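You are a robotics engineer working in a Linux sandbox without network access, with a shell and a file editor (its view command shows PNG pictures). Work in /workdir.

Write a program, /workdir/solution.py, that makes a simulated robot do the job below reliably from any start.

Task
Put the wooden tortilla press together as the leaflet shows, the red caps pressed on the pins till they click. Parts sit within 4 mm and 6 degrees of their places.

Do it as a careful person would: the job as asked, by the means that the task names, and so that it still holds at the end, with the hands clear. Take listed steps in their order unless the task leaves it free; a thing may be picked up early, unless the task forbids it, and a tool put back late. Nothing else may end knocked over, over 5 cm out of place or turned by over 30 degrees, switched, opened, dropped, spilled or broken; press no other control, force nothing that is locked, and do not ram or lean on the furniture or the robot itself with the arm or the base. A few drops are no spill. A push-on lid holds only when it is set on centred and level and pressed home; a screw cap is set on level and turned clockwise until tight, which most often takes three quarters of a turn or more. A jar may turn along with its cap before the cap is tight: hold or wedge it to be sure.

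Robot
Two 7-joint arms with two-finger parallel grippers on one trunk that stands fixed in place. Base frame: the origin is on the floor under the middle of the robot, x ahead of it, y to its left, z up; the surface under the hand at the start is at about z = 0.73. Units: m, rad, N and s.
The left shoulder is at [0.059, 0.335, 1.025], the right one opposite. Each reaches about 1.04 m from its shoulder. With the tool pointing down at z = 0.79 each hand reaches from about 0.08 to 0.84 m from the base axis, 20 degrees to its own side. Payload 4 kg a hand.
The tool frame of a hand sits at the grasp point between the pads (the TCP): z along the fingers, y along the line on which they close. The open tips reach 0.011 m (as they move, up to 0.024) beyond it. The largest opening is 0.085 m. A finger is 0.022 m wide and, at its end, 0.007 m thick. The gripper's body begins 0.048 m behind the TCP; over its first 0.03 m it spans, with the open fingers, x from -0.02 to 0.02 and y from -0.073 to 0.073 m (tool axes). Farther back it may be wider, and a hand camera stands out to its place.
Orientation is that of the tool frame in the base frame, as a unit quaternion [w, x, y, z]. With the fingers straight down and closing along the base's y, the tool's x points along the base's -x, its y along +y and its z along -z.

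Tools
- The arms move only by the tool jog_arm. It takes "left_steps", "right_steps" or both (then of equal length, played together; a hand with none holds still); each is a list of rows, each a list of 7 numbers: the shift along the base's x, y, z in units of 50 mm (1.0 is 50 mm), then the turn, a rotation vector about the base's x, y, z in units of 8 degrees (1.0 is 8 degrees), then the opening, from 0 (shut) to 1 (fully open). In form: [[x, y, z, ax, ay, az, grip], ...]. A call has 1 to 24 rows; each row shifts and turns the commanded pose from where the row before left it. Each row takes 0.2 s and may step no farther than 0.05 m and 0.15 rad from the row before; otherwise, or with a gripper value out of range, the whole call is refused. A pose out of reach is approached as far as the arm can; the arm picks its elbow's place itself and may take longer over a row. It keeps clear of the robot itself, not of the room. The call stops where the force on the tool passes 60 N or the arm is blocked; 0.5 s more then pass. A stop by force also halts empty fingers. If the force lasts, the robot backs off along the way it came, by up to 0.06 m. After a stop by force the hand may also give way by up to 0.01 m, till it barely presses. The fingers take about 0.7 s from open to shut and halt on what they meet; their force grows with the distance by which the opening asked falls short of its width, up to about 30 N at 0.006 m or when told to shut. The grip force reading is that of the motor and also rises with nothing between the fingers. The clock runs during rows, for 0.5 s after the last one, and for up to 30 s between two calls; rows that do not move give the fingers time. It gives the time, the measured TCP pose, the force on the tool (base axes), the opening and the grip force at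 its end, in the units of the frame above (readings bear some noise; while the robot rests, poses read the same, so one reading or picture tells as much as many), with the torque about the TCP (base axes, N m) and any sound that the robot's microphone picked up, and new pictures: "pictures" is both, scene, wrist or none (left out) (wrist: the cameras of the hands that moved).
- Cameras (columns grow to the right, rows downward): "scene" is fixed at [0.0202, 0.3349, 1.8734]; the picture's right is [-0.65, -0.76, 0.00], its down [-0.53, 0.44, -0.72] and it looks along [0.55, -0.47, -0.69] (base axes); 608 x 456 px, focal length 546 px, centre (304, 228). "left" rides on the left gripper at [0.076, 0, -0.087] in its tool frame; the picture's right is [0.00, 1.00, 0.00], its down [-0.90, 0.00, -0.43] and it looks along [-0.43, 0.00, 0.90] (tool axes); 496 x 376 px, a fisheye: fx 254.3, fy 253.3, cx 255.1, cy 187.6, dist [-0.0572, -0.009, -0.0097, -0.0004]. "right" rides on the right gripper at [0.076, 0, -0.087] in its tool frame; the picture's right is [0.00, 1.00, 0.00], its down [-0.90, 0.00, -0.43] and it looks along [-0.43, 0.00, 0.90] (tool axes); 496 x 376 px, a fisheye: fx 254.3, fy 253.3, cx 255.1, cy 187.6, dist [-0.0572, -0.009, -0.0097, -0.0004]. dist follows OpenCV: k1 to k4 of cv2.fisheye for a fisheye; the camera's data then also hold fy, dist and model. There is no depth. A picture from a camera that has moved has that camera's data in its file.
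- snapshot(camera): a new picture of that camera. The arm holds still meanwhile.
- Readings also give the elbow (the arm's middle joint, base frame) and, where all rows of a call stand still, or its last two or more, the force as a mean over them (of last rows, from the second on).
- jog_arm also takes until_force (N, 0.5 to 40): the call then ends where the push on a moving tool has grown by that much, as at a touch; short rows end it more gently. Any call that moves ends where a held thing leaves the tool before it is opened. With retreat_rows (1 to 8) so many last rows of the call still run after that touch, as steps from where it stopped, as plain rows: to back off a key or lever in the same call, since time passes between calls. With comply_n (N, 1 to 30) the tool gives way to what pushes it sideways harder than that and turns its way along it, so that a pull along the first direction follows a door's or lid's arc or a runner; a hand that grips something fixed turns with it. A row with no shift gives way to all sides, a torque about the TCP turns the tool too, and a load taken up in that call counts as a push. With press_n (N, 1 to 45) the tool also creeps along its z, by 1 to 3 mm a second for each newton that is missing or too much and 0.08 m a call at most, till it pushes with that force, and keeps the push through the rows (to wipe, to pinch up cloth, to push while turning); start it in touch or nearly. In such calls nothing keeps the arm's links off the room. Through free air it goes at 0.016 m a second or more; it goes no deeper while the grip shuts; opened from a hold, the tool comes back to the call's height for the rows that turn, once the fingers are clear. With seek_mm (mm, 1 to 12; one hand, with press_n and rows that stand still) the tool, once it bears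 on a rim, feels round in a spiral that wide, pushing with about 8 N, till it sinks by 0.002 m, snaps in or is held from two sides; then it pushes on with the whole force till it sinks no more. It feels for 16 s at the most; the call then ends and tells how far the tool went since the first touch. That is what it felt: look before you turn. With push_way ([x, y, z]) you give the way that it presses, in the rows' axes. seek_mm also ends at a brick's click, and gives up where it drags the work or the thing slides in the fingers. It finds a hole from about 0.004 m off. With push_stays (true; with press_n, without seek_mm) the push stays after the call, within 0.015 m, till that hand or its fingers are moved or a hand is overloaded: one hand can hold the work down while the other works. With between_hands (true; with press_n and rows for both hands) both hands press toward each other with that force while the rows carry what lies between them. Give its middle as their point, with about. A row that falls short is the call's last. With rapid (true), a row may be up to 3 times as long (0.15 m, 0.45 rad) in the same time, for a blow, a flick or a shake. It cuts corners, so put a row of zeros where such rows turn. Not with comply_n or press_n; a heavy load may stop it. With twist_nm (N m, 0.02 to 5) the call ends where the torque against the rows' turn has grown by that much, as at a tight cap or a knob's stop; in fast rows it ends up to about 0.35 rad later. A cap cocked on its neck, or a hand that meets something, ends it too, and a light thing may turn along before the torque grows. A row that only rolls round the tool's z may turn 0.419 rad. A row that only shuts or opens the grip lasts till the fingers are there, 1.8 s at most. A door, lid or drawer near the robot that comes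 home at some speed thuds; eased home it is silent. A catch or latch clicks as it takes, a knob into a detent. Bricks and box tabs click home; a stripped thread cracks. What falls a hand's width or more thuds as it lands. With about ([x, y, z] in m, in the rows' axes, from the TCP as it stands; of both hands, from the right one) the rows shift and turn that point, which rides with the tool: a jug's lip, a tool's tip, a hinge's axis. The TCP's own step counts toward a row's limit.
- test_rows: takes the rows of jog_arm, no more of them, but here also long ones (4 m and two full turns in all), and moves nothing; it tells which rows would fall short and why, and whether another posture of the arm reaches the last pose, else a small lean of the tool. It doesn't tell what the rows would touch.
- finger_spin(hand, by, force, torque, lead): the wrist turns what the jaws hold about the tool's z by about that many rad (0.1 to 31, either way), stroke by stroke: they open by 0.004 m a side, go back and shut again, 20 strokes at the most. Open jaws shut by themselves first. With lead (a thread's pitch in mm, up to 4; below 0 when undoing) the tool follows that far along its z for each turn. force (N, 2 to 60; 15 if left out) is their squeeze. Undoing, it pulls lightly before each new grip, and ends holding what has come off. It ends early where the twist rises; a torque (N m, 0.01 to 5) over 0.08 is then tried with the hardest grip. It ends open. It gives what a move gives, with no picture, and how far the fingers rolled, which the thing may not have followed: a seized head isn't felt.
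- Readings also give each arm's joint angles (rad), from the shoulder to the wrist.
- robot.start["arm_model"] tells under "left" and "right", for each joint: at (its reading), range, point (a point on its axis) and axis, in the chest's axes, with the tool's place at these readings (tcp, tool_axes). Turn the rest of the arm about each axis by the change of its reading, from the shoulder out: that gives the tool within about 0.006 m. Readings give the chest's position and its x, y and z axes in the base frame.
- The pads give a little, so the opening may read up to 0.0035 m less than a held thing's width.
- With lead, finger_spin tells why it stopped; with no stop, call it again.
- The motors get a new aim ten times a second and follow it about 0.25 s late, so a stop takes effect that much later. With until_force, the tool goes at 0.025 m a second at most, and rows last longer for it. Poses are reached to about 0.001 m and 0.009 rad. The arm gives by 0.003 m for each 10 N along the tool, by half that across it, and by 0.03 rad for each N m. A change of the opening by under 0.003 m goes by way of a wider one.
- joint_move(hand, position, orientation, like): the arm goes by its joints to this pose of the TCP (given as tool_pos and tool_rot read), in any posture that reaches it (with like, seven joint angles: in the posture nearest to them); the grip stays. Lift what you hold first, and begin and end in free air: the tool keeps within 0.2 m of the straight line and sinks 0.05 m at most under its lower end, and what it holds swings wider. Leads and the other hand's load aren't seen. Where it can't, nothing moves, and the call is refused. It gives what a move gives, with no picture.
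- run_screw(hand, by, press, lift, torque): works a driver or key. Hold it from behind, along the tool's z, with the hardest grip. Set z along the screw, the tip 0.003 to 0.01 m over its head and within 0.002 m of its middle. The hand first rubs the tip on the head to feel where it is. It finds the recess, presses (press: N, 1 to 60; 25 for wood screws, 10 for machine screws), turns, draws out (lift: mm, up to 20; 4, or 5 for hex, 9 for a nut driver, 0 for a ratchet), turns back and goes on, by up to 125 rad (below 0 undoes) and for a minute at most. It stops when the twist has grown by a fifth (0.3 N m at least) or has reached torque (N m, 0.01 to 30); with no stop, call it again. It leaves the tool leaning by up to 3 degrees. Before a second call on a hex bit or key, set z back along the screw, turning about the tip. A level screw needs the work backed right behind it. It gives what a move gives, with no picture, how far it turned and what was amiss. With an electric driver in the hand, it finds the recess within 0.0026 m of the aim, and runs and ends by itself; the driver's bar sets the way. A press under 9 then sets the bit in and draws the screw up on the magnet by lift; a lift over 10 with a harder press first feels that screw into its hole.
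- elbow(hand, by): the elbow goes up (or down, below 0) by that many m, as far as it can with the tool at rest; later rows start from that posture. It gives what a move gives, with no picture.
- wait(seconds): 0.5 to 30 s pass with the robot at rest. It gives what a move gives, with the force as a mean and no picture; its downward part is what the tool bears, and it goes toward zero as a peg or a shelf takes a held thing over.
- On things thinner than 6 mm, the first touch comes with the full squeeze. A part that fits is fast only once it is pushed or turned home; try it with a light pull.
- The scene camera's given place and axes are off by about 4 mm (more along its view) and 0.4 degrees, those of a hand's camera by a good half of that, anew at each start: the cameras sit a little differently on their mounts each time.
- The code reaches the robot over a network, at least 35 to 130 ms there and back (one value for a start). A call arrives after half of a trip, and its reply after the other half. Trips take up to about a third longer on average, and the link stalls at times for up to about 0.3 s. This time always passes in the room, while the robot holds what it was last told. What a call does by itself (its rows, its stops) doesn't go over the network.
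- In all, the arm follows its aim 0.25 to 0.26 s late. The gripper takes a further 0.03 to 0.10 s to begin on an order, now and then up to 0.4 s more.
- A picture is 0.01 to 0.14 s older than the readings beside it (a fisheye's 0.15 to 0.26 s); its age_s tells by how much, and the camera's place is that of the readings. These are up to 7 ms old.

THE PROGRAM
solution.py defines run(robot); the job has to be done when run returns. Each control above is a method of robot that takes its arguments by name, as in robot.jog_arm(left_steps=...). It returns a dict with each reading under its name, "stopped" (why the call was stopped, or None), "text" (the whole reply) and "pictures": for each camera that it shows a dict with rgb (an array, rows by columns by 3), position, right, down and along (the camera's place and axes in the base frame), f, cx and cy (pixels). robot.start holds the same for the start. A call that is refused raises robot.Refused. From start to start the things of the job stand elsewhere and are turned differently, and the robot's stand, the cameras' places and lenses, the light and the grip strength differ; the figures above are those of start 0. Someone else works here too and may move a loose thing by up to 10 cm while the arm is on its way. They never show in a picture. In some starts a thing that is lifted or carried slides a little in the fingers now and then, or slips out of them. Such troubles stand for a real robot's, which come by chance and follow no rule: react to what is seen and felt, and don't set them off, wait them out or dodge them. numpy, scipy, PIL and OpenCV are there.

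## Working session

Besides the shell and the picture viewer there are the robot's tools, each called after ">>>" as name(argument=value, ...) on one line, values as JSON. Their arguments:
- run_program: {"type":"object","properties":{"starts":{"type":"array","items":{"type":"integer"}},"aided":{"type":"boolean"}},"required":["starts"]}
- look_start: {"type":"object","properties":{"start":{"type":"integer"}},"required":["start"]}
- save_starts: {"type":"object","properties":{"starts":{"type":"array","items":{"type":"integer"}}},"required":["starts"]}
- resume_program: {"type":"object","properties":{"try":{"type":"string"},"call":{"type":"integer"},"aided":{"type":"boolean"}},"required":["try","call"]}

Start 0 reads:
time: 0.0
left_tool_pos: [0.5099, 0.1877, 1.0374]
left_tool_rot: [0.0, 0.0, 1.0, 0.0]
left_wrist_force: [0.4, -0.1, 0.4]
left_wrist_torque: [0.0, 0.0, 0.0]
left_grip_width: 0.0852
left_grasp_force: 0.1
left_joint angles: [-0.098, 0.48, -0.653, 1.361, 0.288, 1.396, 2.592]
left_elbow: [0.2509, 0.3544, 1.3964]
right_tool_pos: [0.4873, -0.241, 1.0597]
right_tool_rot: [0.001, 0.001, 1.0, 0.0]
right_wrist_force: [0.3, 0.3, 0.8]
right_wrist_torque: [0.0, -0.01, 0.01]
right_grip_width: 0.085
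right_grasp_force: 0.1
right_joint angles: [-0.49, 0.541, -1.168, 1.421, 0.496, 1.497, 2.482]
right_elbow: [0.2429, -0.4364, 1.3873]
chest position: [-0.0, -0.0001, 1.0249]
chest axes: [[1.0, -0.0002, 0.0], [0.0002, 1.0, 0.0], [0.0, 0.0, 1.0]]
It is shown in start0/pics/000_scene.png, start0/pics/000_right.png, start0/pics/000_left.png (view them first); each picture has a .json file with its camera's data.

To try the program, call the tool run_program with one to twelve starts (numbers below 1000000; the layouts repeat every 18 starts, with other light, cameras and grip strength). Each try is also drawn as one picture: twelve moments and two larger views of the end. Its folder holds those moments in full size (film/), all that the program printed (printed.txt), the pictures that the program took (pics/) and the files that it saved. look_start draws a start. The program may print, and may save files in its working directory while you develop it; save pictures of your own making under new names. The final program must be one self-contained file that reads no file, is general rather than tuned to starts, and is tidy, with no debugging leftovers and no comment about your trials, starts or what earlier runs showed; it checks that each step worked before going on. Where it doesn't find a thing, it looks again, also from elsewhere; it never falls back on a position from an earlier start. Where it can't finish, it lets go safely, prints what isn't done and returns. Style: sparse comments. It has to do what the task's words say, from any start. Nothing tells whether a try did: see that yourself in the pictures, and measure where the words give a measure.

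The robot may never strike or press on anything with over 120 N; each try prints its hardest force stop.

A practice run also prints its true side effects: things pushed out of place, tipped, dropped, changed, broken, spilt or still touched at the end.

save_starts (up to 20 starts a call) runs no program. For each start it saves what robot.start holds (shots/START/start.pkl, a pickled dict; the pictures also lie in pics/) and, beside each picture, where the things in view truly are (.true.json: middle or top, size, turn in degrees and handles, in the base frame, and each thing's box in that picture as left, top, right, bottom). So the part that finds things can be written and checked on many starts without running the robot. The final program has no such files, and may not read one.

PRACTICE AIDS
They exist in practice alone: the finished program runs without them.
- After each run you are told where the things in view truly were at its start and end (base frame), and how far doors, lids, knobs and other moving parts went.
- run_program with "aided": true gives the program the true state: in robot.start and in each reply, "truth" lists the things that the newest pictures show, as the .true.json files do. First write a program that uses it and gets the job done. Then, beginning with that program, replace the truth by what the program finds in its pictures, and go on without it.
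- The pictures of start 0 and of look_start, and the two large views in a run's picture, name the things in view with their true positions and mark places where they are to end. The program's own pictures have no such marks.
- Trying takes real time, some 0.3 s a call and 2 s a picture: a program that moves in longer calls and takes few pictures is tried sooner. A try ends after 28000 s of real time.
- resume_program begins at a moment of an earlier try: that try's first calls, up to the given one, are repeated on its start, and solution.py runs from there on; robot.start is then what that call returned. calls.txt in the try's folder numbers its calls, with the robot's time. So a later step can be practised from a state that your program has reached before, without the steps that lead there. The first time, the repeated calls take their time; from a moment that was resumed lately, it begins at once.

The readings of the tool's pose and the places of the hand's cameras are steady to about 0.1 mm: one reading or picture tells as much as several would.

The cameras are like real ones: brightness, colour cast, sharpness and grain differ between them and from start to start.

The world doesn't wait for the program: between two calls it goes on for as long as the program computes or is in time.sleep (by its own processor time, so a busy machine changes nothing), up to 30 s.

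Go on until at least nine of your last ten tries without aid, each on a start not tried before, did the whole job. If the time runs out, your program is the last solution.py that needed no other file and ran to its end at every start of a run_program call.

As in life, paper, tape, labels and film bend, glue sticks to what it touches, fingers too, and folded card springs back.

```bash
cd /workdir; ls -laR . | head -50; nproc; free -g; python3 -V; python3 -c "import cv2, scipy, numpy; print(cv2.__version__, scipy.__version__, numpy.__version__)"; pip list 2>/dev/null
```

```text
.:
total 16
drwxr-xr-x  4 agent agent 4096 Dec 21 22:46 .
drwxr-xr-x 22 root  root  4096 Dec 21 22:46 ..
drwxr-xr-x  2 agent agent 4096 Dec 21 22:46 pics
drwxr-xr-x  3 agent agent 4096 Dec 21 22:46 start0

./pics:
total 8
drwxr-xr-x 2 agent agent 4096 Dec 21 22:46 .
drwxr-xr-x 4 agent agent 4096 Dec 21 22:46 ..

./start0:
total 12
drwxr-xr-x 3 agent agent 4096 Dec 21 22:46 .
drwxr-xr-x 4 agent agent 4096 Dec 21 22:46 ..
drwxr-xr-x 2 agent agent 4096 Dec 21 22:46 pics

./start0/pics:
total 932
drwxr-xr-x 2 agent agent   4096 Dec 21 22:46 .
drwxr-xr-x 3 agent agent   4096 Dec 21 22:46 ..
-rw-r--r-- 1 agent agent    272 Jan  1  1970 000_left.json
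-rw-r--r-- 1 agent agent 230943 Jan  1  1970 000_left.png
-rw-r--r-- 1 agent agent    270 Jan  1  1970 000_right.json
-rw-r--r-- 1 agent agent 246077 Jan  1  1970 000_right.png
-rw-r--r-- 1 agent agent    198 Jan  1  1970 000_scene.json
-rw-r--r-- 1 agent agent 447282 Jan  1  1970 000_scene.png
2
               total        used        free      shared  buff/cache   available
Mem:               3           0           3           0           0           3
Swap:              0           0           0
Python 3.13.15
4.12.0 1.16.1 2.3.5
```

View /workdir/start0/pics/000_scene.png

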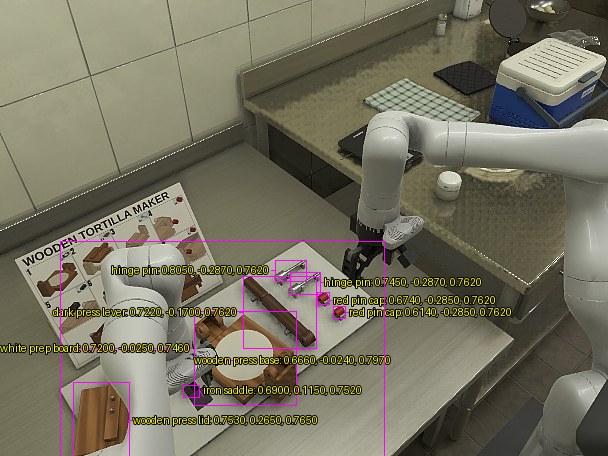

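View /workdir/start0/pics/000_right.png

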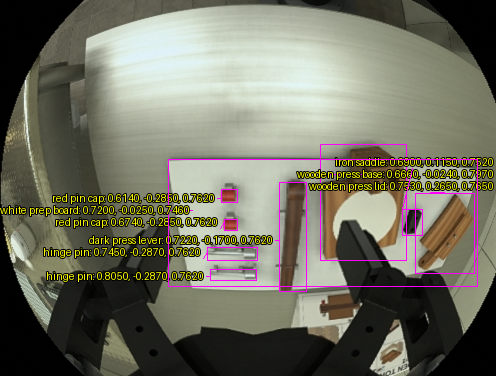

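View /workdir/start0/pics/000_left.png

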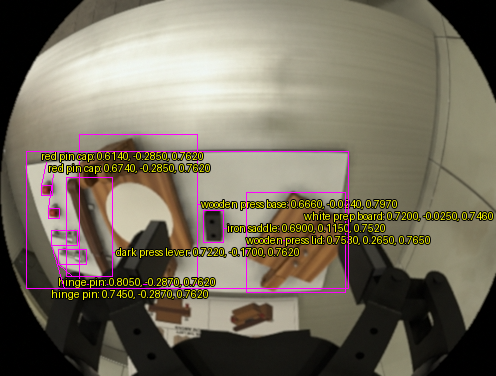

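>>> save_starts(starts=[0,1,2,3,4,5,6,7,8,9,10,11,12,13,14,15,16,17])

```text
shots/0: start.pkl, pics/000_scene.true.json, pics/000_right.true.json, pics/000_left.true.json
shots/1: start.pkl, pics/000_scene.true.json, pics/000_right.true.json, pics/000_left.true.json
shots/2: start.pkl, pics/000_scene.true.json, pics/000_right.true.json, pics/000_left.true.json
shots/3: start.pkl, pics/000_scene.true.json, pics/000_right.true.json, pics/000_left.true.json
shots/4: start.pkl, pics/000_scene.true.json, pics/000_right.true.json, pics/000_left.true.json
shots/5: start.pkl, pics/000_scene.true.json, pics/000_right.true.json, pics/000_left.true.json
shots/6: start.pkl, pics/000_scene.true.json, pics/000_right.true.json, pics/000_left.true.json
shots/7: start.pkl, pics/000_scene.true.json, pics/000_right.true.json, pics/000_left.true.json
shots/8: start.pkl, pics/000_scene.true.json, pics/000_right.true.json, pics/000_left.true.json
shots/9: start.pkl, pics/000_scene.true.json, pics/000_right.true.json, pics/000_left.true.json
shots/10: start.pkl, pics/000_scene.true.json, pics/000_right.true.json, pics/000_left.true.json
shots/11: start.pkl, pics/000_scene.true.json, pics/000_right.true.json, pics/000_left.true.json
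shots/12: start.pkl, pics/000_scene.true.json, pics/000_right.true.json, pics/000_left.true.json
shots/13: start.pkl, pics/000_scene.true.json, pics/000_right.true.json, pics/000_left.true.json
shots/14: start.pkl, pics/000_scene.true.json, pics/000_right.true.json, pics/000_left.true.json
shots/15: start.pkl, pics/000_scene.true.json, pics/000_right.true.json, pics/000_left.true.json
shots/16: start.pkl, pics/000_scene.true.json, pics/000_right.true.json, pics/000_left.true.json
shots/17: start.pkl, pics/000_scene.true.json, pics/000_right.true.json, pics/000_left.true.json
```

```bash
cd /workdir; cat start0/pics/*.json; ls -R shots | head -40
```

```text
{"position": [0.435, 0.1875, 1.1256], "right": [0.0007, 1.0, -0.0001], "down": [0.9019, -0.0006, 0.432], "along": [0.432, -0.0003, -0.9019], "f": 254.3, "cx": 255.1, "cy": 187.6, "fy": 253.3, "dist": [-0.0572, -0.009, -0.0097, -0.0004], "model": "fisheye", "age_s": 0.179}{"position": [0.4109, -0.24, 1.1479], "right": [0.001, 1.0, 0.0004], "down": [0.9014, -0.0011, 0.433], "along": [0.433, -0.0001, -0.9014], "f": 254.3, "cx": 255.1, "cy": 187.6, "fy": 253.3, "dist": [-0.0572, -0.009, -0.0097, -0.0004], "model": "fisheye", "age_s": 0.171}{"position": [0.0202, 0.3349, 1.8734], "right": [-0.645, -0.7642, 0.0], "down": [-0.5266, 0.4444, -0.7247], "along": [0.5538, -0.4674, -0.6891], "f": 545.6, "cx": 304.0, "cy": 228.0, "age_s": 0.036}shots:
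0
1
10
11
12
13
14
15
16
17
2
3
4
5
6
7
8
9

shots/0:
pics
start.pkl

shots/0/pics:
000_left.json
000_left.png
000_left.true.json
000_right.json
000_right.png
000_right.true.json
000_scene.json
000_scene.png
000_scene.true.json

shots/1:
pics
start.pkl

shots/1/pics:
```

```bash
cd /workdir; cat shots/0/pics/000_scene.true.json; echo; python3 -c "
import pickle
d=pickle.load(open('shots/0/start.pkl','rb'))
for k,v in d.items():
    if k=='pictures':
        for c,p in v.items(): print(c,{a:(b if a!='rgb' else b.shape) for a,b in p.items()})
    else: print(k,repr(v))
"
python3 -c "
from PIL import Image
W=Image.new('RGB',(608*3,456*3))
for i in range(9):
    W.paste(Image.open(f'shots/{i}/pics/000_scene.png'),((i%3)*608,(i//3)*456))
W.save('pics/m0.png')
for i in range(9):
    W.paste(Image.open(f'shots/{i+9}/pics/000_scene.png'),((i%3)*608,(i//3)*456))
W.save('pics/m1.png')
"
```

```text
{"time_s": 0.0, "things": [{"name": "wooden press base", "centre": [0.666, -0.024, 0.797], "size": [0.17, 0.28, 0.111], "yaw": -81.0, "tilt": 0, "foot_top_z": [0.742, 0.853], "box": [194, 311, 296, 405]}, {"name": "wooden press lid", "centre": [0.753, 0.265, 0.765], "size": [0.156, 0.21, 0.046], "yaw": -121.0, "tilt": 0, "foot_top_z": [0.742, 0.788], "box": [73, 382, 129, 456]}, {"name": "iron saddle", "centre": [0.69, 0.115, 0.752], "size": [0.028, 0.056, 0.02], "yaw": -90.0, "tilt": 0, "foot_top_z": [0.742, 0.762], "box": [183, 385, 199, 397]}, {"name": "dark press lever", "centre": [0.722, -0.17, 0.762], "size": [0.028, 0.266, 0.033], "yaw": -90.0, "tilt": 0, "foot_top_z": [0.745, 0.778], "box": [243, 276, 316, 348]}, {"name": "hinge pin", "centre": [0.805, -0.287, 0.762], "size": [0.022, 0.022, 0.1], "yaw": -5.0, "tilt": 90, "foot_top_z": [0.751, 0.773], "box": [275, 260, 306, 281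]}, {"name": "hinge pin", "centre": [0.745, -0.287, 0.762], "size": [0.022, 0.022, 0.1], "yaw": -5.0, "tilt": 90, "foot_top_z": [0.751, 0.773], "box": [290, 272, 320, 294]}, {"name": "red pin cap", "centre": [0.674, -0.285, 0.762], "size": [0.022, 0.022, 0.024], "yaw": 0.0, "tilt": 90, "foot_top_z": [0.75, 0.774], "box": [317, 292, 329, 304]}, {"name": "red pin cap", "centre": [0.614, -0.285, 0.762], "size": [0.022, 0.022, 0.024], "yaw": 0.0, "tilt": 90, "foot_top_z": [0.75, 0.774], "box": [333, 306, 345, 318]}, {"name": "white prep board", "centre": [0.72, -0.025, 0.746], "size": [0.74, 0.33, 0.031], "yaw": -90.0, "tilt": 0, "foot_top_z": [0.73, 0.761], "box": [60, 241, 384, 456]}]}
stopped None
text 'time: 0.0\nleft_tool_pos: [0.5099, 0.1877, 1.0374]\nleft_tool_rot: [0.0, 0.0, 1.0, 0.0]\nleft_wrist_force: [0.4, -0.1, 0.4]\nleft_wrist_torque: [0.0, 0.0, 0.0]\nleft_grip_width: 0.0852\nleft_grasp_force: 0.1\nleft_joint angles: [-0.098, 0.48, -0.653, 1.361, 0.288, 1.396, 2.592]\nleft_elbow: [0.2509, 0.3544, 1.3964]\nright_tool_pos: [0.4873, -0.241, 1.0597]\nright_tool_rot: [0.001, 0.001, 1.0, 0.0]\nright_wrist_force: [0.3, 0.3, 0.8]\nright_wrist_torque: [0.0, -0.01, 0.01]\nright_grip_width: 0.085\nright_grasp_force: 0.1\nright_joint angles: [-0.49, 0.541, -1.168, 1.421, 0.496, 1.497, 2.482]\nright_elbow: [0.2429, -0.4364, 1.3873]\nchest position: [-0.0, -0.0001, 1.0249]\nchest axes: [[1.0, -0.0002, 0.0], [0.0002, 1.0, 0.0], [0.0, 0.0, 1.0]]'
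time 0.0
left_tool_pos [0.5099, 0.1877, 1.0374]
left_tool_rot [0.0, 0.0, 1.0, 0.0]
left_wrist_force [0.4, -0.1, 0.4]
left_wrist_torque [0.0, 0.0, 0.0]
left_grip_width 0.0852
left_grasp_force 0.1
left_joint angles [-0.098, 0.48, -0.653, 1.361, 0.288, 1.396, 2.592]
left_elbow [0.2509, 0.3544, 1.3964]
right_tool_pos [0.4873, -0.241, 1.0597]
right_tool_rot [0.001, 0.001, 1.0, 0.0]
right_wrist_force [0.3, 0.3, 0.8]
right_wrist_torque [0.0, -0.01, 0.01]
right_grip_width 0.085
right_grasp_force 0.1
right_joint angles [-0.49, 0.541, -1.168, 1.421, 0.496, 1.497, 2.482]
right_elbow [0.2429, -0.4364, 1.3873]
chest position [-0.0, -0.0001, 1.0249]
chest axes [[1.0, -0.0002, 0.0], [0.0002, 1.0, 0.0], [0.0, 0.0, 1.0]]
scene {'position': array([0.0202, 0.3349, 1.8734]), 'right': array([-0.645 , -0.7642,  0.    ]), 'down': array([-0.5266,  0.4444, -0.7247]), 'along': array([ 0.5538, -0.4674, -0.6891]), 'f': 545.6, 'cx': 304.0, 'cy': 228.0, 'age_s': 0.036, 'rgb': (456, 608, 3)}
right {'position': array([ 0.4109, -0.24  ,  1.1479]), 'right': array([1.e-03, 1.e+00, 4.e-04]), 'down': array([ 0.9014, -0.0011,  0.433 ]), 'along': array([ 4.330e-01, -1.000e-04, -9.014e-01]), 'f': 254.3, 'cx': 255.1, 'cy': 187.6, 'fy': 253.3, 'dist': array([-0.0572, -0.009 , -0.0097, -0.0004]), 'model': 'fisheye', 'age_s': 0.171, 'rgb': (376, 496, 3)}
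left {'position': array([0.435 , 0.1875, 1.1256]), 'right': array([ 7.e-04,  1.e+00, -1.e-04]), 'down': array([ 9.019e-01, -6.000e-04,  4.320e-01]), 'along': array([ 4.320e-01, -3.000e-04, -9.019e-01]), 'f': 254.3, 'cx': 255.1, 'cy': 187.6, 'fy': 253.3, 'dist': array([-0.0572, -0.009 , -0.0097, -0.0004]), 'model': 'fisheye', 'age_s': 0.179, 'rgb': (376, 496, 3)}
arm_model {'left': {'at': [-0.09774, 0.47927, -0.6524, 1.36153, 0.28815, 1.39574, 2.59216], 'range': [[-3.05433, 3.05433], [-2.19911, 2.19911], [-3.05433, 3.05433], [0.03491, 2.53073], [-3.05433, 3.05433], [-2.04204, 2.04204], [-3.05433, 3.05433]], 'point': [[0.06, 0.33, -0.1284], [0.0595, 0.3353, 0.0], [0.1554, 0.3512, 0.1867], [0.2491, 0.3552, 0.3751], [0.4211, 0.2426, 0.3406], [0.51, 0.188, 0.3222], [0.5099, 0.1878, 0.1547]], 'axis': [[0.0, 0.0, -1.0], [-0.0975, 0.9952, 0.0], [0.459, 0.045, 0.8873], [0.4587, 0.8433, -0.28], [0.8397, -0.5145, -0.1741], [0.5224, 0.8527, -0.0001], [-0.0001, -0.0001, -1.0]], 'slides': [False, False, False, False, False, False, False], 'tcp': [0.5099, 0.1878, 0.0127], 'tool_axes': [[-1.0, 0.0002, 0.0001], [0.0002, 1.0, -0.0001], [-0.0001, -0.0001, -1.0]]}, 'right': {'at': [-0.48991, 0.5407, -1.16815, 1.42105, 0.49532, 1.49784, 2.48221], 'range': [[-3.05433, 3.05433], [-2.19911, 2.19911], [-3.05433, 3.05433], [0.03491, 2.53073], [-3.05433, 3.05433], [-2.04204, 2.04204], [-3.05433, 3.05433]], 'point': [[0.06, -0.33, -0.1284], [0.0575, -0.3347, 0.0], [0.15, -0.3913, 0.1804], [0.2423, -0.4377, 0.3637], [0.4035, -0.306, 0.3518], [0.487, -0.2412, 0.3443], [0.4871, -0.241, 0.1768]], 'axis': [[0.0, 0.0, 1.0], [0.4705, 0.8824, 0.0], [-0.4543, 0.2422, -0.8573], [-0.5116, 0.7169, 0.4736], [-0.789, -0.6103, 0.0715], [-0.6119, 0.791, -0.0005], [-0.0014, -0.0004, 1.0]], 'slides': [False, False,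 False, False, False, False, False], 'tcp': [0.4873, -0.2409, 0.0348], 'tool_axes': [[-1.0, 0.0009, -0.0014], [0.0009, 1.0, 0.0004], [0.0014, 0.0004, -1.0]]}}
```

View /workdir/pics/m0.png

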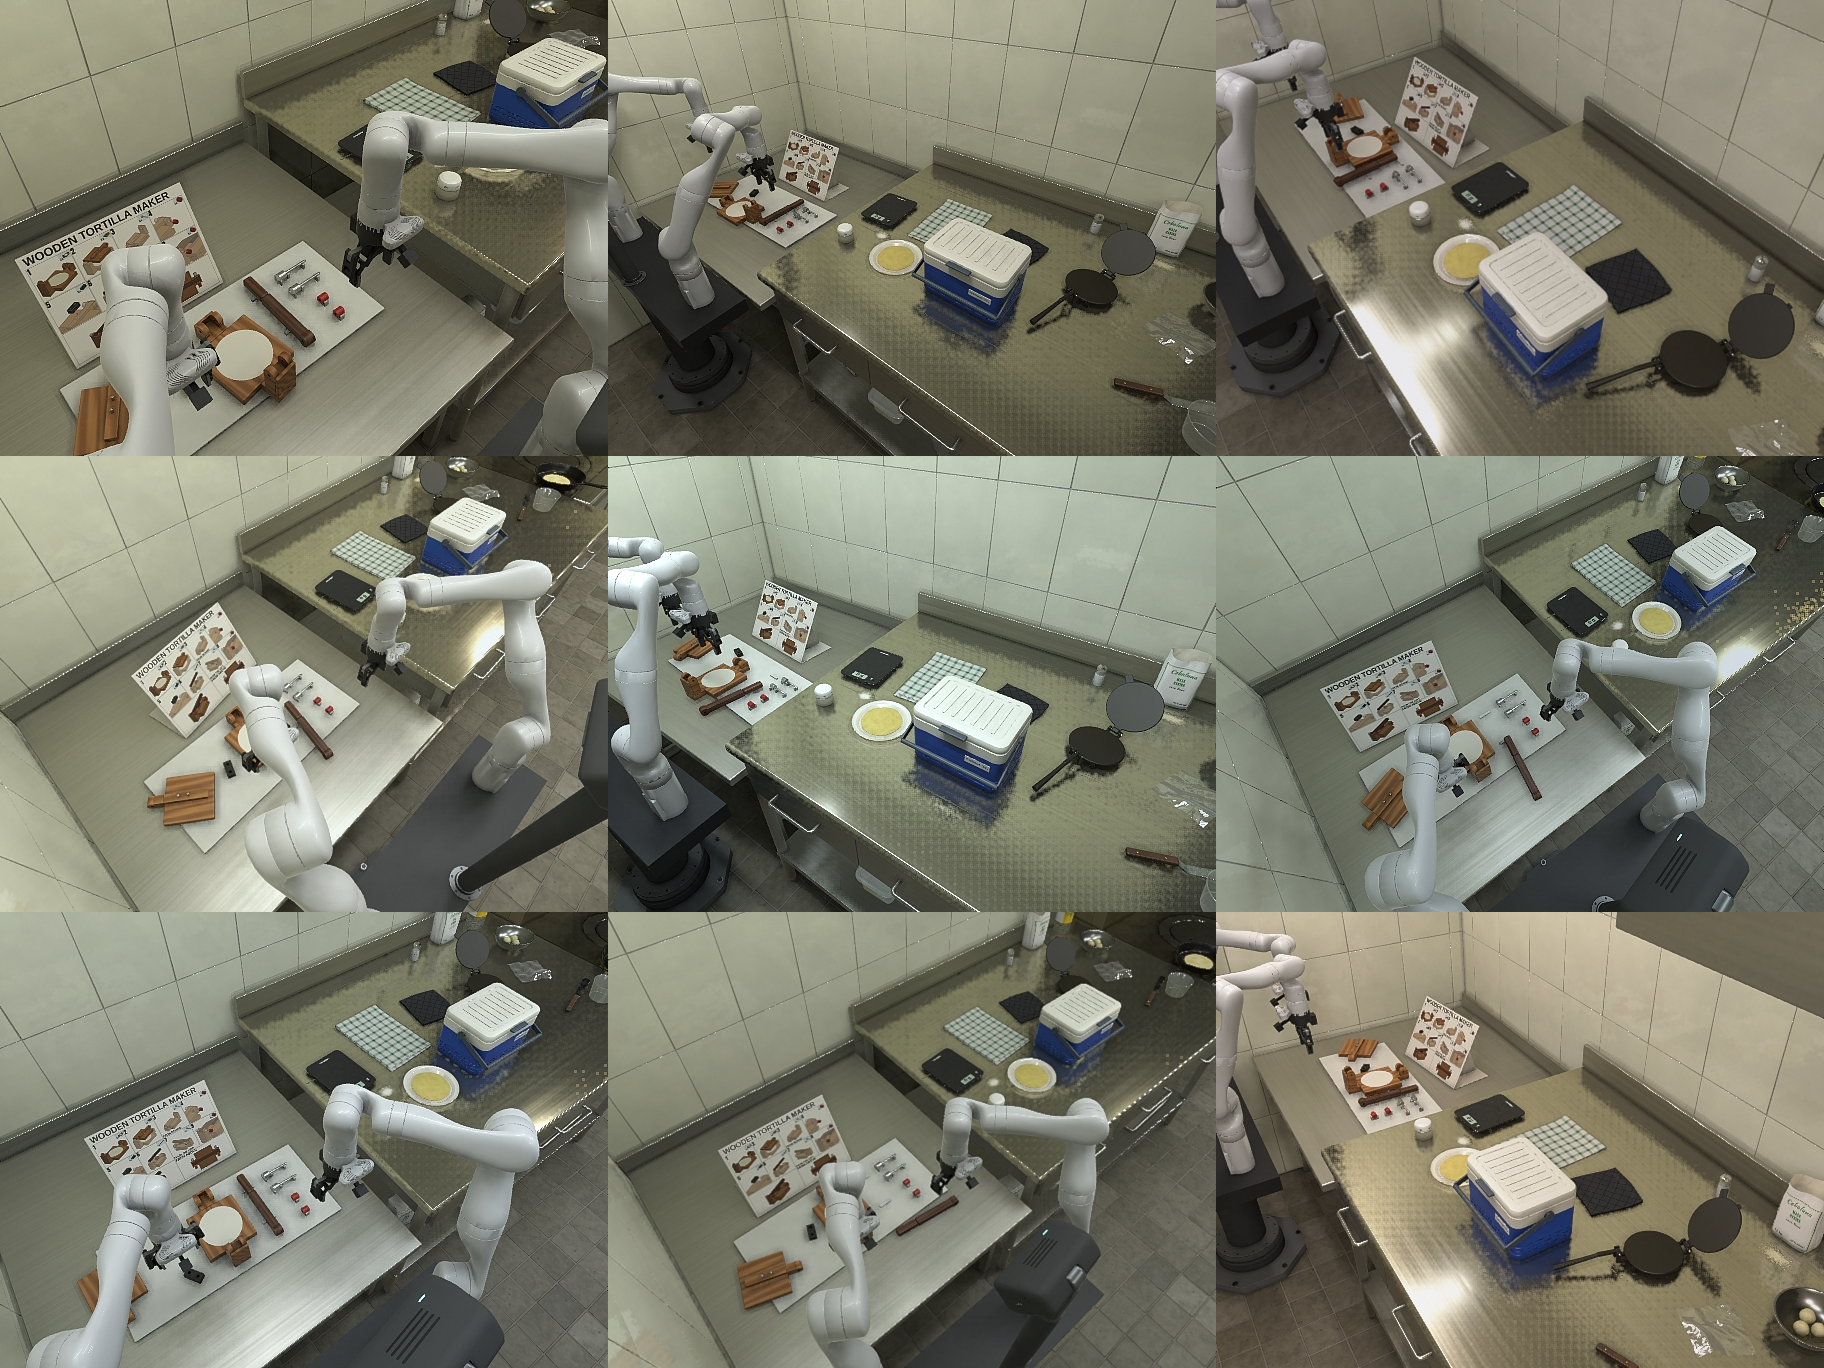

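View /workdir/pics/m1.png

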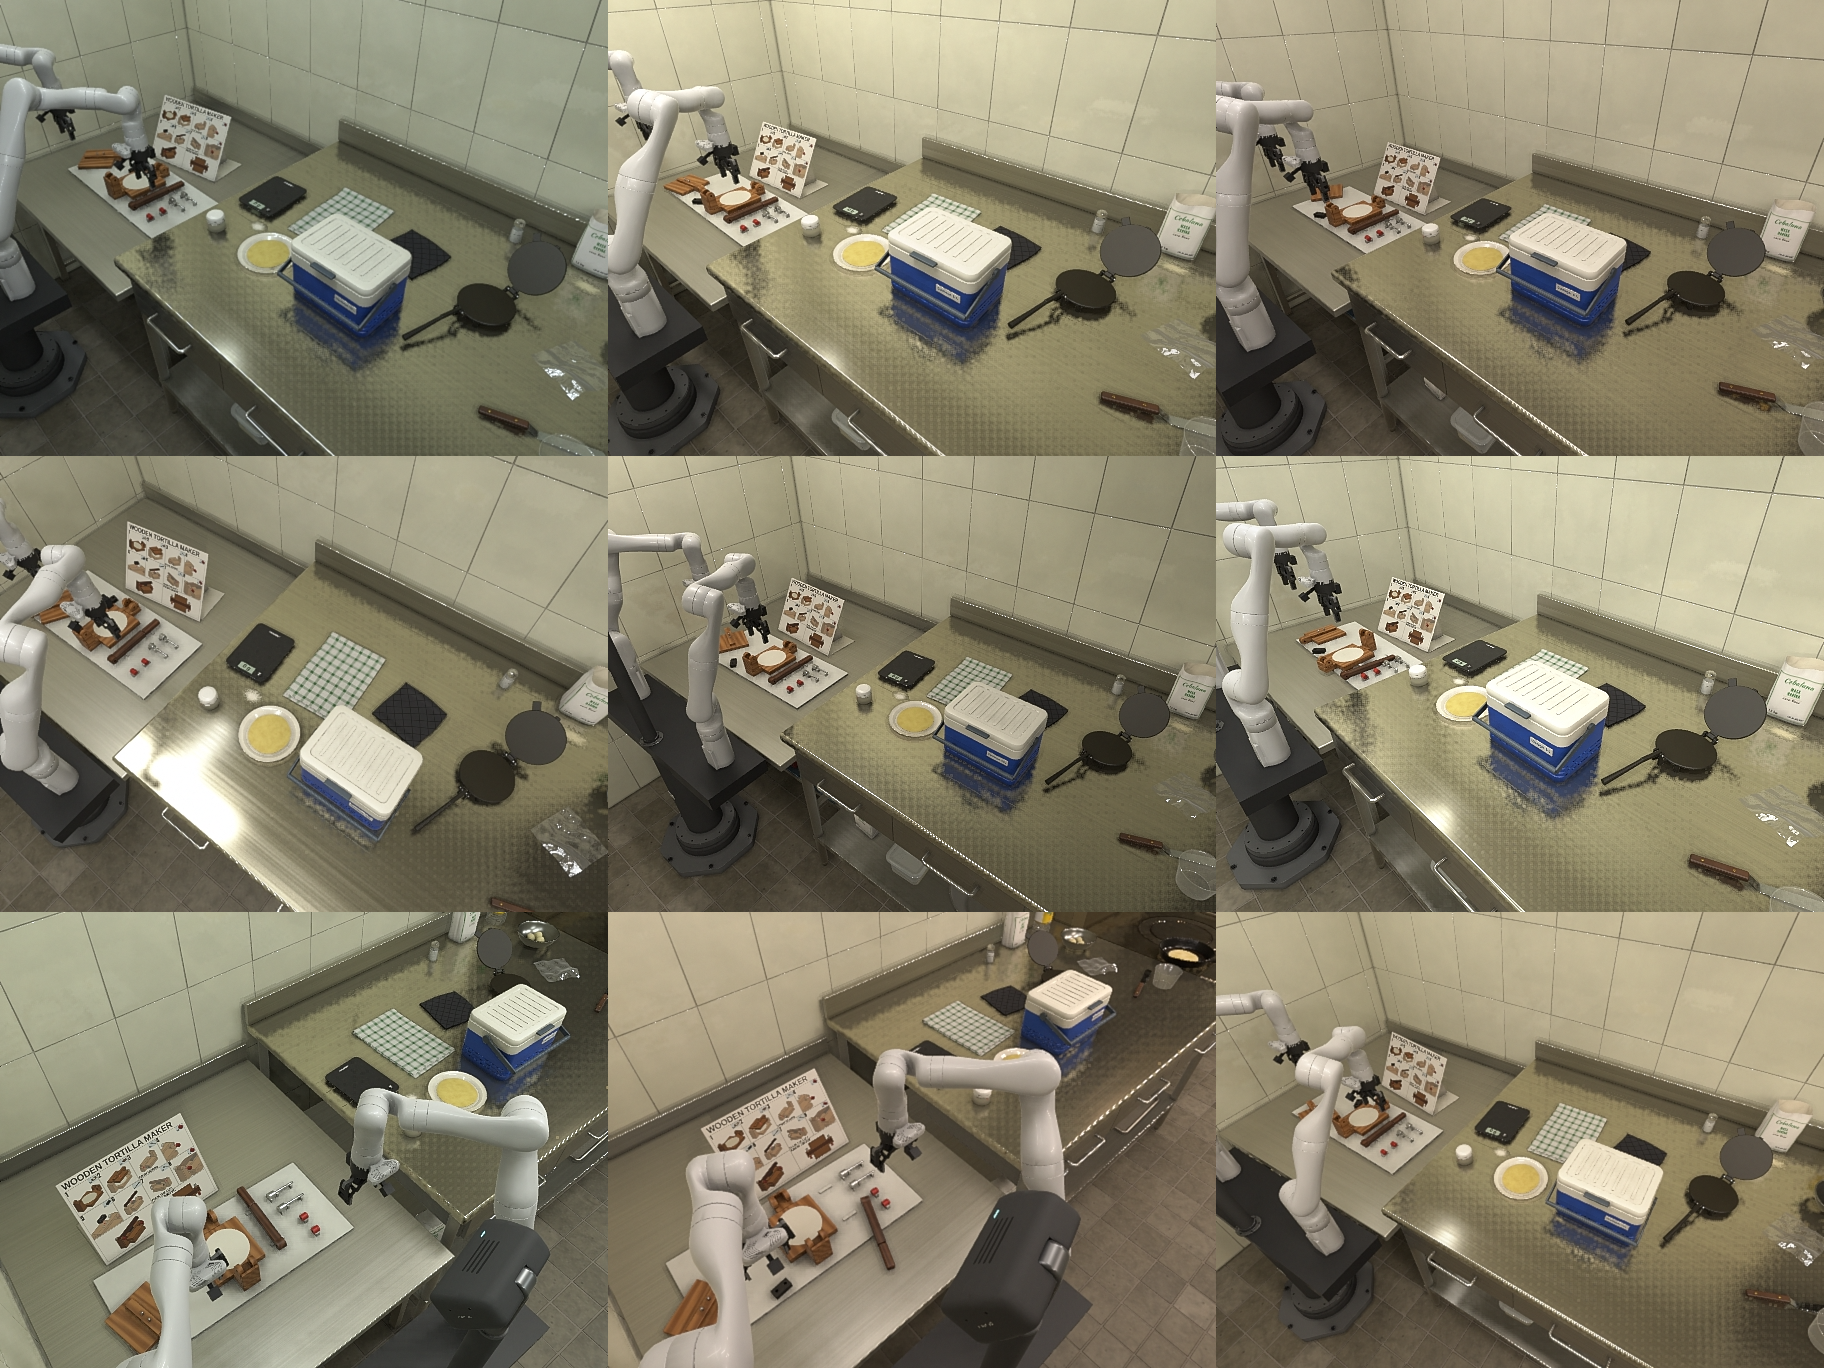

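```bash
cd /workdir; python3 -c "
import json,pickle
for i in range(18):
    T={}
    for c in ['scene','left','right']:
        for t in json.load(open(f'shots/{i}/pics/000_{c}.true.json'))['things']:
            T[(t['name'],tuple(t['centre']))]=t
    d=pickle.load(open(f'shots/{i}/start.pkl','rb'))
    print(i,d['left_tool_pos'],d['right_tool_pos'],d['chest position'])
    print('   ',' | '.join(f\"{t['name'].split()[-1]} {t['centre'][0]:.3f},{t['centre'][1]:.3f},{t['centre'][2]:.3f} {t['yaw']:.0f}/{t['tilt']}\" for t in T.values() if t['centre'][1]>-0.5))
"
```

```text
0 [0.5099, 0.1877, 1.0374] [0.4873, -0.241, 1.0597] [-0.0, -0.0001, 1.0249]
    base 0.666,-0.024,0.797 -81/0 | lid 0.753,0.265,0.765 -121/0 | saddle 0.690,0.115,0.752 -90/0 | lever 0.722,-0.170,0.762 -90/0 | pin 0.805,-0.287,0.762 -5/90 | pin 0.745,-0.287,0.762 -5/90 | cap 0.674,-0.285,0.762 0/90 | cap 0.614,-0.285,0.762 0/90 | board 0.720,-0.025,0.746 -90/0
1 [0.5061, 0.1974, 1.0447] [0.4946, -0.2256, 1.0165] [0.0001, 0.0001, 1.025]
    base 0.491,0.090,0.796 2/2 | lid 0.530,0.411,0.765 38/0 | saddle 0.641,0.200,0.752 119/0 | lever 0.617,-0.096,0.762 -89/0 | pin 0.703,-0.211,0.762 -4/90 | pin 0.643,-0.212,0.762 -4/90 | cap 0.572,-0.212,0.762 1/90 | cap 0.512,-0.213,0.762 1/90 | board 0.612,0.049,0.746 -89/0
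2 [0.4213, 0.1848, 1.1058] [0.4273, -0.1701, 1.0595] [0.0002, -0.0002, 1.0248]
    base 0.610,0.128,0.797 -90/0 | lid 0.658,0.474,0.765 -14/0 | saddle 0.639,0.271,0.752 16/0 | lever 0.558,0.000,0.762 -88/0 | pin 0.697,-0.133,0.762 -5/90 | pin 0.637,-0.133,0.762 -5/90 | cap 0.566,-0.132,0.762 0/90 | cap 0.506,-0.132,0.762 0/90 | board 0.610,0.128,0.746 -90/0
3 [0.5008, 0.2113, 1.0533] [0.4955, -0.2239, 1.0054] [0.0, -0.0002, 1.0248]
    base 0.709,0.105,0.797 -89/0 | lid 0.719,0.423,0.765 -37/0 | saddle 0.691,0.251,0.752 -111/0 | lever 0.609,-0.042,0.759 -99/5 | pin 0.799,-0.155,0.762 -4/90 | pin 0.739,-0.157,0.762 -4/90 | cap 0.668,-0.156,0.762 1/90 | cap 0.608,-0.157,0.762 1/90 | board 0.709,0.105,0.746 -89/0
4 [0.5068, 0.1965, 1.0233] [0.4469, -0.1081, 1.0581] [-0.0002, -0.0001, 1.0248]
    base 0.543,0.120,0.797 -90/0 | lid 0.627,0.458,0.765 103/0 | saddle 0.738,0.250,0.752 162/0 | lever 0.499,-0.032,0.757 -106/5 | pin 0.702,-0.163,0.762 -10/90 | pin 0.642,-0.158,0.762 -10/90 | cap 0.572,-0.150,0.762 -5/90 | cap 0.512,-0.144,0.762 -5/90 | board 0.640,0.106,0.746 -95/0
5 [0.5086, 0.191, 1.0021] [0.4939, -0.2264, 0.9992] [-0.0, 0.0001, 1.0249]
    base 0.664,0.073,0.797 -89/0 | lid 0.651,0.405,0.765 19/0 | saddle 0.603,0.234,0.752 -35/0 | lever 0.477,-0.062,0.754 -99/4 | pin 0.752,-0.188,0.762 -5/90 | pin 0.692,-0.189,0.762 -5/90 | cap 0.621,-0.187,0.762 1/90 | cap 0.561,-0.188,0.762 1/90 | board 0.664,0.073,0.746 -89/0
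6 [0.5138, 0.1776, 1.027] [0.4002, -0.2265, 1.1044] [0.0, -0.0001, 1.0247]
    base 0.653,0.024,0.797 -91/0 | lid 0.652,0.384,0.765 92/0 | saddle 0.564,0.171,0.752 -57/0 | lever 0.652,-0.121,0.762 -91/0 | pin 0.733,-0.240,0.762 -7/90 | pin 0.673,-0.239,0.762 -7/90 | cap 0.602,-0.235,0.762 -1/90 | cap 0.542,-0.234,0.762 -1/90 | board 0.653,0.024,0.746 -91/0
7 [0.4397, 0.1342, 1.0975] [0.4137, -0.2008, 1.0804] [-0.0001, -0.0001, 1.0248]
    base 0.712,0.030,0.797 -90/0 | lid 0.667,0.357,0.765 162/0 | saddle 0.723,0.164,0.752 69/0 | lever 0.510,-0.203,0.744 -8/1 | pin 0.797,-0.232,0.762 -6/90 | pin 0.737,-0.232,0.762 -6/90 | cap 0.666,-0.230,0.762 0/90 | cap 0.606,-0.230,0.762 0/90
8 [0.4529, 0.0789, 1.0662] [0.4007, -0.2254, 1.0996] [0.0, -0.0001, 1.0247]
    base 0.705,-0.032,0.797 -91/0 | lid 0.728,0.298,0.765 144/0 | saddle 0.700,0.113,0.752 142/0 | lever 0.703,-0.177,0.762 -91/0 | pin 0.783,-0.296,0.762 -7/90 | pin 0.724,-0.294,0.762 -7/90 | cap 0.653,-0.290,0.762 -1/90 | cap 0.593,-0.289,0.762 -1/90 | board 0.705,-0.032,0.746 -91/0
9 [0.5263, 0.1348, 0.9971] [0.556, -0.4185, 1.0004] [0.0001, -0.0, 1.0249]
    base 0.702,-0.050,0.797 -91/0 | lid 0.701,0.263,0.765 -132/0 | saddle 0.752,0.074,0.752 -81/0 | lever 0.702,-0.195,0.762 -91/0 | pin 0.784,-0.313,0.762 -6/90 | pin 0.724,-0.312,0.762 -6/90 | cap 0.653,-0.309,0.762 -1/90 | cap 0.593,-0.308,0.762 -1/90 | board 0.702,-0.050,0.746 -91/0
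10 [0.4394, 0.32, 1.0872] [0.5338, -0.1019, 1.0102] [-0.0001, -0.0001, 1.0248]
    base 0.657,0.178,0.797 -92/0 | lid 0.588,0.500,0.765 -171/0 | saddle 0.540,0.310,0.752 37/0 | lever 0.655,0.033,0.762 -92/0 | pin 0.735,-0.086,0.762 -7/90 | pin 0.675,-0.084,0.762 -7/90 | cap 0.604,-0.080,0.762 -2/90 | cap 0.544,-0.079,0.762 -2/90 | board 0.657,0.178,0.746 -92/0
11 [0.4664, 0.2789, 1.051] [0.4395, -0.1351, 1.0488] [0.0001, -0.0, 1.0248]
    base 0.718,0.168,0.797 -91/0 | lid 0.735,0.504,0.765 150/0 | saddle 0.591,0.303,0.752 -157/0 | lever 0.718,0.023,0.762 -91/0 | pin 0.800,-0.095,0.762 -6/90 | pin 0.740,-0.094,0.762 -6/90 | cap 0.669,-0.091,0.762 -1/90 | cap 0.609,-0.091,0.762 -1/90 | board 0.718,0.168,0.746 -91/0
12 [0.5119, 0.1823, 1.0179] [0.4922, -0.2304, 1.0592] [0.0001, -0.0001, 1.0247]
    base 0.607,0.064,0.797 -90/0 | lid 0.521,0.359,0.765 60/0 | saddle 0.701,0.181,0.752 -98/0 | lever 0.610,-0.081,0.762 -90/0 | pin 0.693,-0.197,0.762 -5/90 | pin 0.633,-0.198,0.762 -5/90 | cap 0.563,-0.196,0.762 0/90 | cap 0.503,-0.196,0.762 0/90 | board 0.607,0.064,0.746 -90/0
13 [0.4318, 0.1581, 1.0768] [0.395, -0.2353, 1.1065] [0.0, -0.0, 1.0248]
    base 0.605,0.049,0.797 -89/0 | lid 0.594,0.392,0.765 -25/0 | saddle 0.471,0.188,0.752 140/0 | lever 0.608,-0.096,0.762 -89/0 | pin 0.693,-0.212,0.762 -5/90 | pin 0.633,-0.213,0.762 -5/90 | cap 0.562,-0.212,0.762 1/90 | cap 0.502,-0.212,0.762 1/90 | board 0.605,0.049,0.746 -89/0
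14 [0.446, 0.3111, 1.0914] [0.4527, -0.0798, 1.0577] [-0.0, -0.0001, 1.0249]
    base 0.549,0.125,0.797 99/0 | lid 0.556,0.457,0.765 93/0 | saddle 0.480,0.297,0.752 48/0 | lever 0.574,-0.027,0.756 -90/1 | pin 0.701,-0.103,0.762 -5/90 | pin 0.641,-0.103,0.762 -5/90 | cap 0.570,-0.101,0.762 0/90 | cap 0.510,-0.101,0.762 0/90 | board 0.617,0.159,0.746 -90/0
15 [0.4581, 0.2923, 1.0658] [0.4247, -0.1763, 1.0776] [-0.0002, -0.0001, 1.0251]
    base 0.664,0.127,0.797 -91/0 | lid 0.605,0.420,0.765 104/0 | saddle 0.671,0.276,0.752 -80/0 | lever 0.698,-0.022,0.762 -93/0 | pin 0.746,-0.136,0.762 -6/90 | pin 0.686,-0.135,0.762 -6/90 | cap 0.615,-0.132,0.762 -1/90 | cap 0.555,-0.132,0.762 -1/90 | board 0.664,0.127,0.746 -91/0
16 [0.4194, 0.1884, 1.1031] [0.492, -0.2313, 1.0419] [-0.0, 0.0001, 1.0249]
    base 0.664,0.022,0.797 -91/0 | lid 0.621,0.340,0.765 -148/0 | saddle 0.530,0.169,0.752 -173/0 | lever 0.494,-0.151,0.754 70/2 | pin 0.743,-0.242,0.762 -7/90 | pin 0.683,-0.241,0.762 -7/90 | cap 0.613,-0.237,0.762 -1/90 | cap 0.553,-0.236,0.762 -1/90 | board 0.664,0.022,0.746 -91/0
17 [0.5019, 0.2086, 1.0529] [0.51, -0.1875, 1.017] [-0.0001, 0.0, 1.0249]
    base 0.601,0.075,0.797 -93/0 | lid 0.511,0.320,0.765 -18/0 | saddle 0.670,0.198,0.752 -60/0 | lever 0.596,-0.070,0.762 -93/0 | pin 0.673,-0.191,0.762 -8/90 | pin 0.613,-0.188,0.762 -8/90 | cap 0.542,-0.182,0.762 -3/90 | cap 0.482,-0.179,0.762 -3/90 | board 0.601,0.075,0.746 -93/0
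```

>>> look_start(start=7)

```text
time: 0.0
left_tool_pos: [0.4397, 0.1342, 1.0975]
left_tool_rot: [0.0, 0.0, 1.0, 0.0]
left_wrist_force: [-0.5, 0.1, -0.4]
left_wrist_torque: [0.0, 0.01, 0.0]
left_grip_width: 0.0851
left_grasp_force: 0.0
left_joint angles: [0.162, 0.307, -0.442, 1.358, 0.129, 1.504, 2.546]
left_elbow: [0.1847, 0.3159, 1.4287]
right_tool_pos: [0.4137, -0.2008, 1.0804]
right_tool_rot: [0.0, 0.0, 1.0, 0.0]
right_wrist_force: [0.6, 0.2, 0.6]
right_wrist_torque: [-0.01, 0.0, 0.0]
right_grip_width: 0.0852
right_grasp_force: 0.0
right_joint angles: [-0.534, 0.38, -1.253, 1.548, 0.363, 1.475, 2.409]
right_elbow: [0.1822, -0.4134, 1.419]
chest position: [-0.0001, -0.0001, 1.0248]
chest axes: [[1.0, -0.0002, 0.0], [0.0002, 1.0, 0.0], [0.0, 0.0, 1.0]]
pictures: runs/002_start7/pics/000_scene.png, runs/002_start7/pics/000_right.png, runs/002_start7/pics/000_left.png
```

```bash
cd /workdir; python3 -c "
from PIL import Image
W=Image.new('RGB',(496*4,376*4))
for k,i in enumerate([1,3,4,5,7,14,16,17]):
    W.paste(Image.open(f'shots/{i}/pics/000_right.png'),((k%2)*992,(k//2)*376))
    W.paste(Image.open(f'shots/{i}/pics/000_left.png'),((k%2)*992+496,(k//2)*376))
W.save('pics/m0.png')
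Image.open('shots/15/pics/000_scene.png').crop((40,190,240,370)).resize((1200,1080),Image.LANCZOS).save('pics/m1.png')
"
```

```text
(no output)
```

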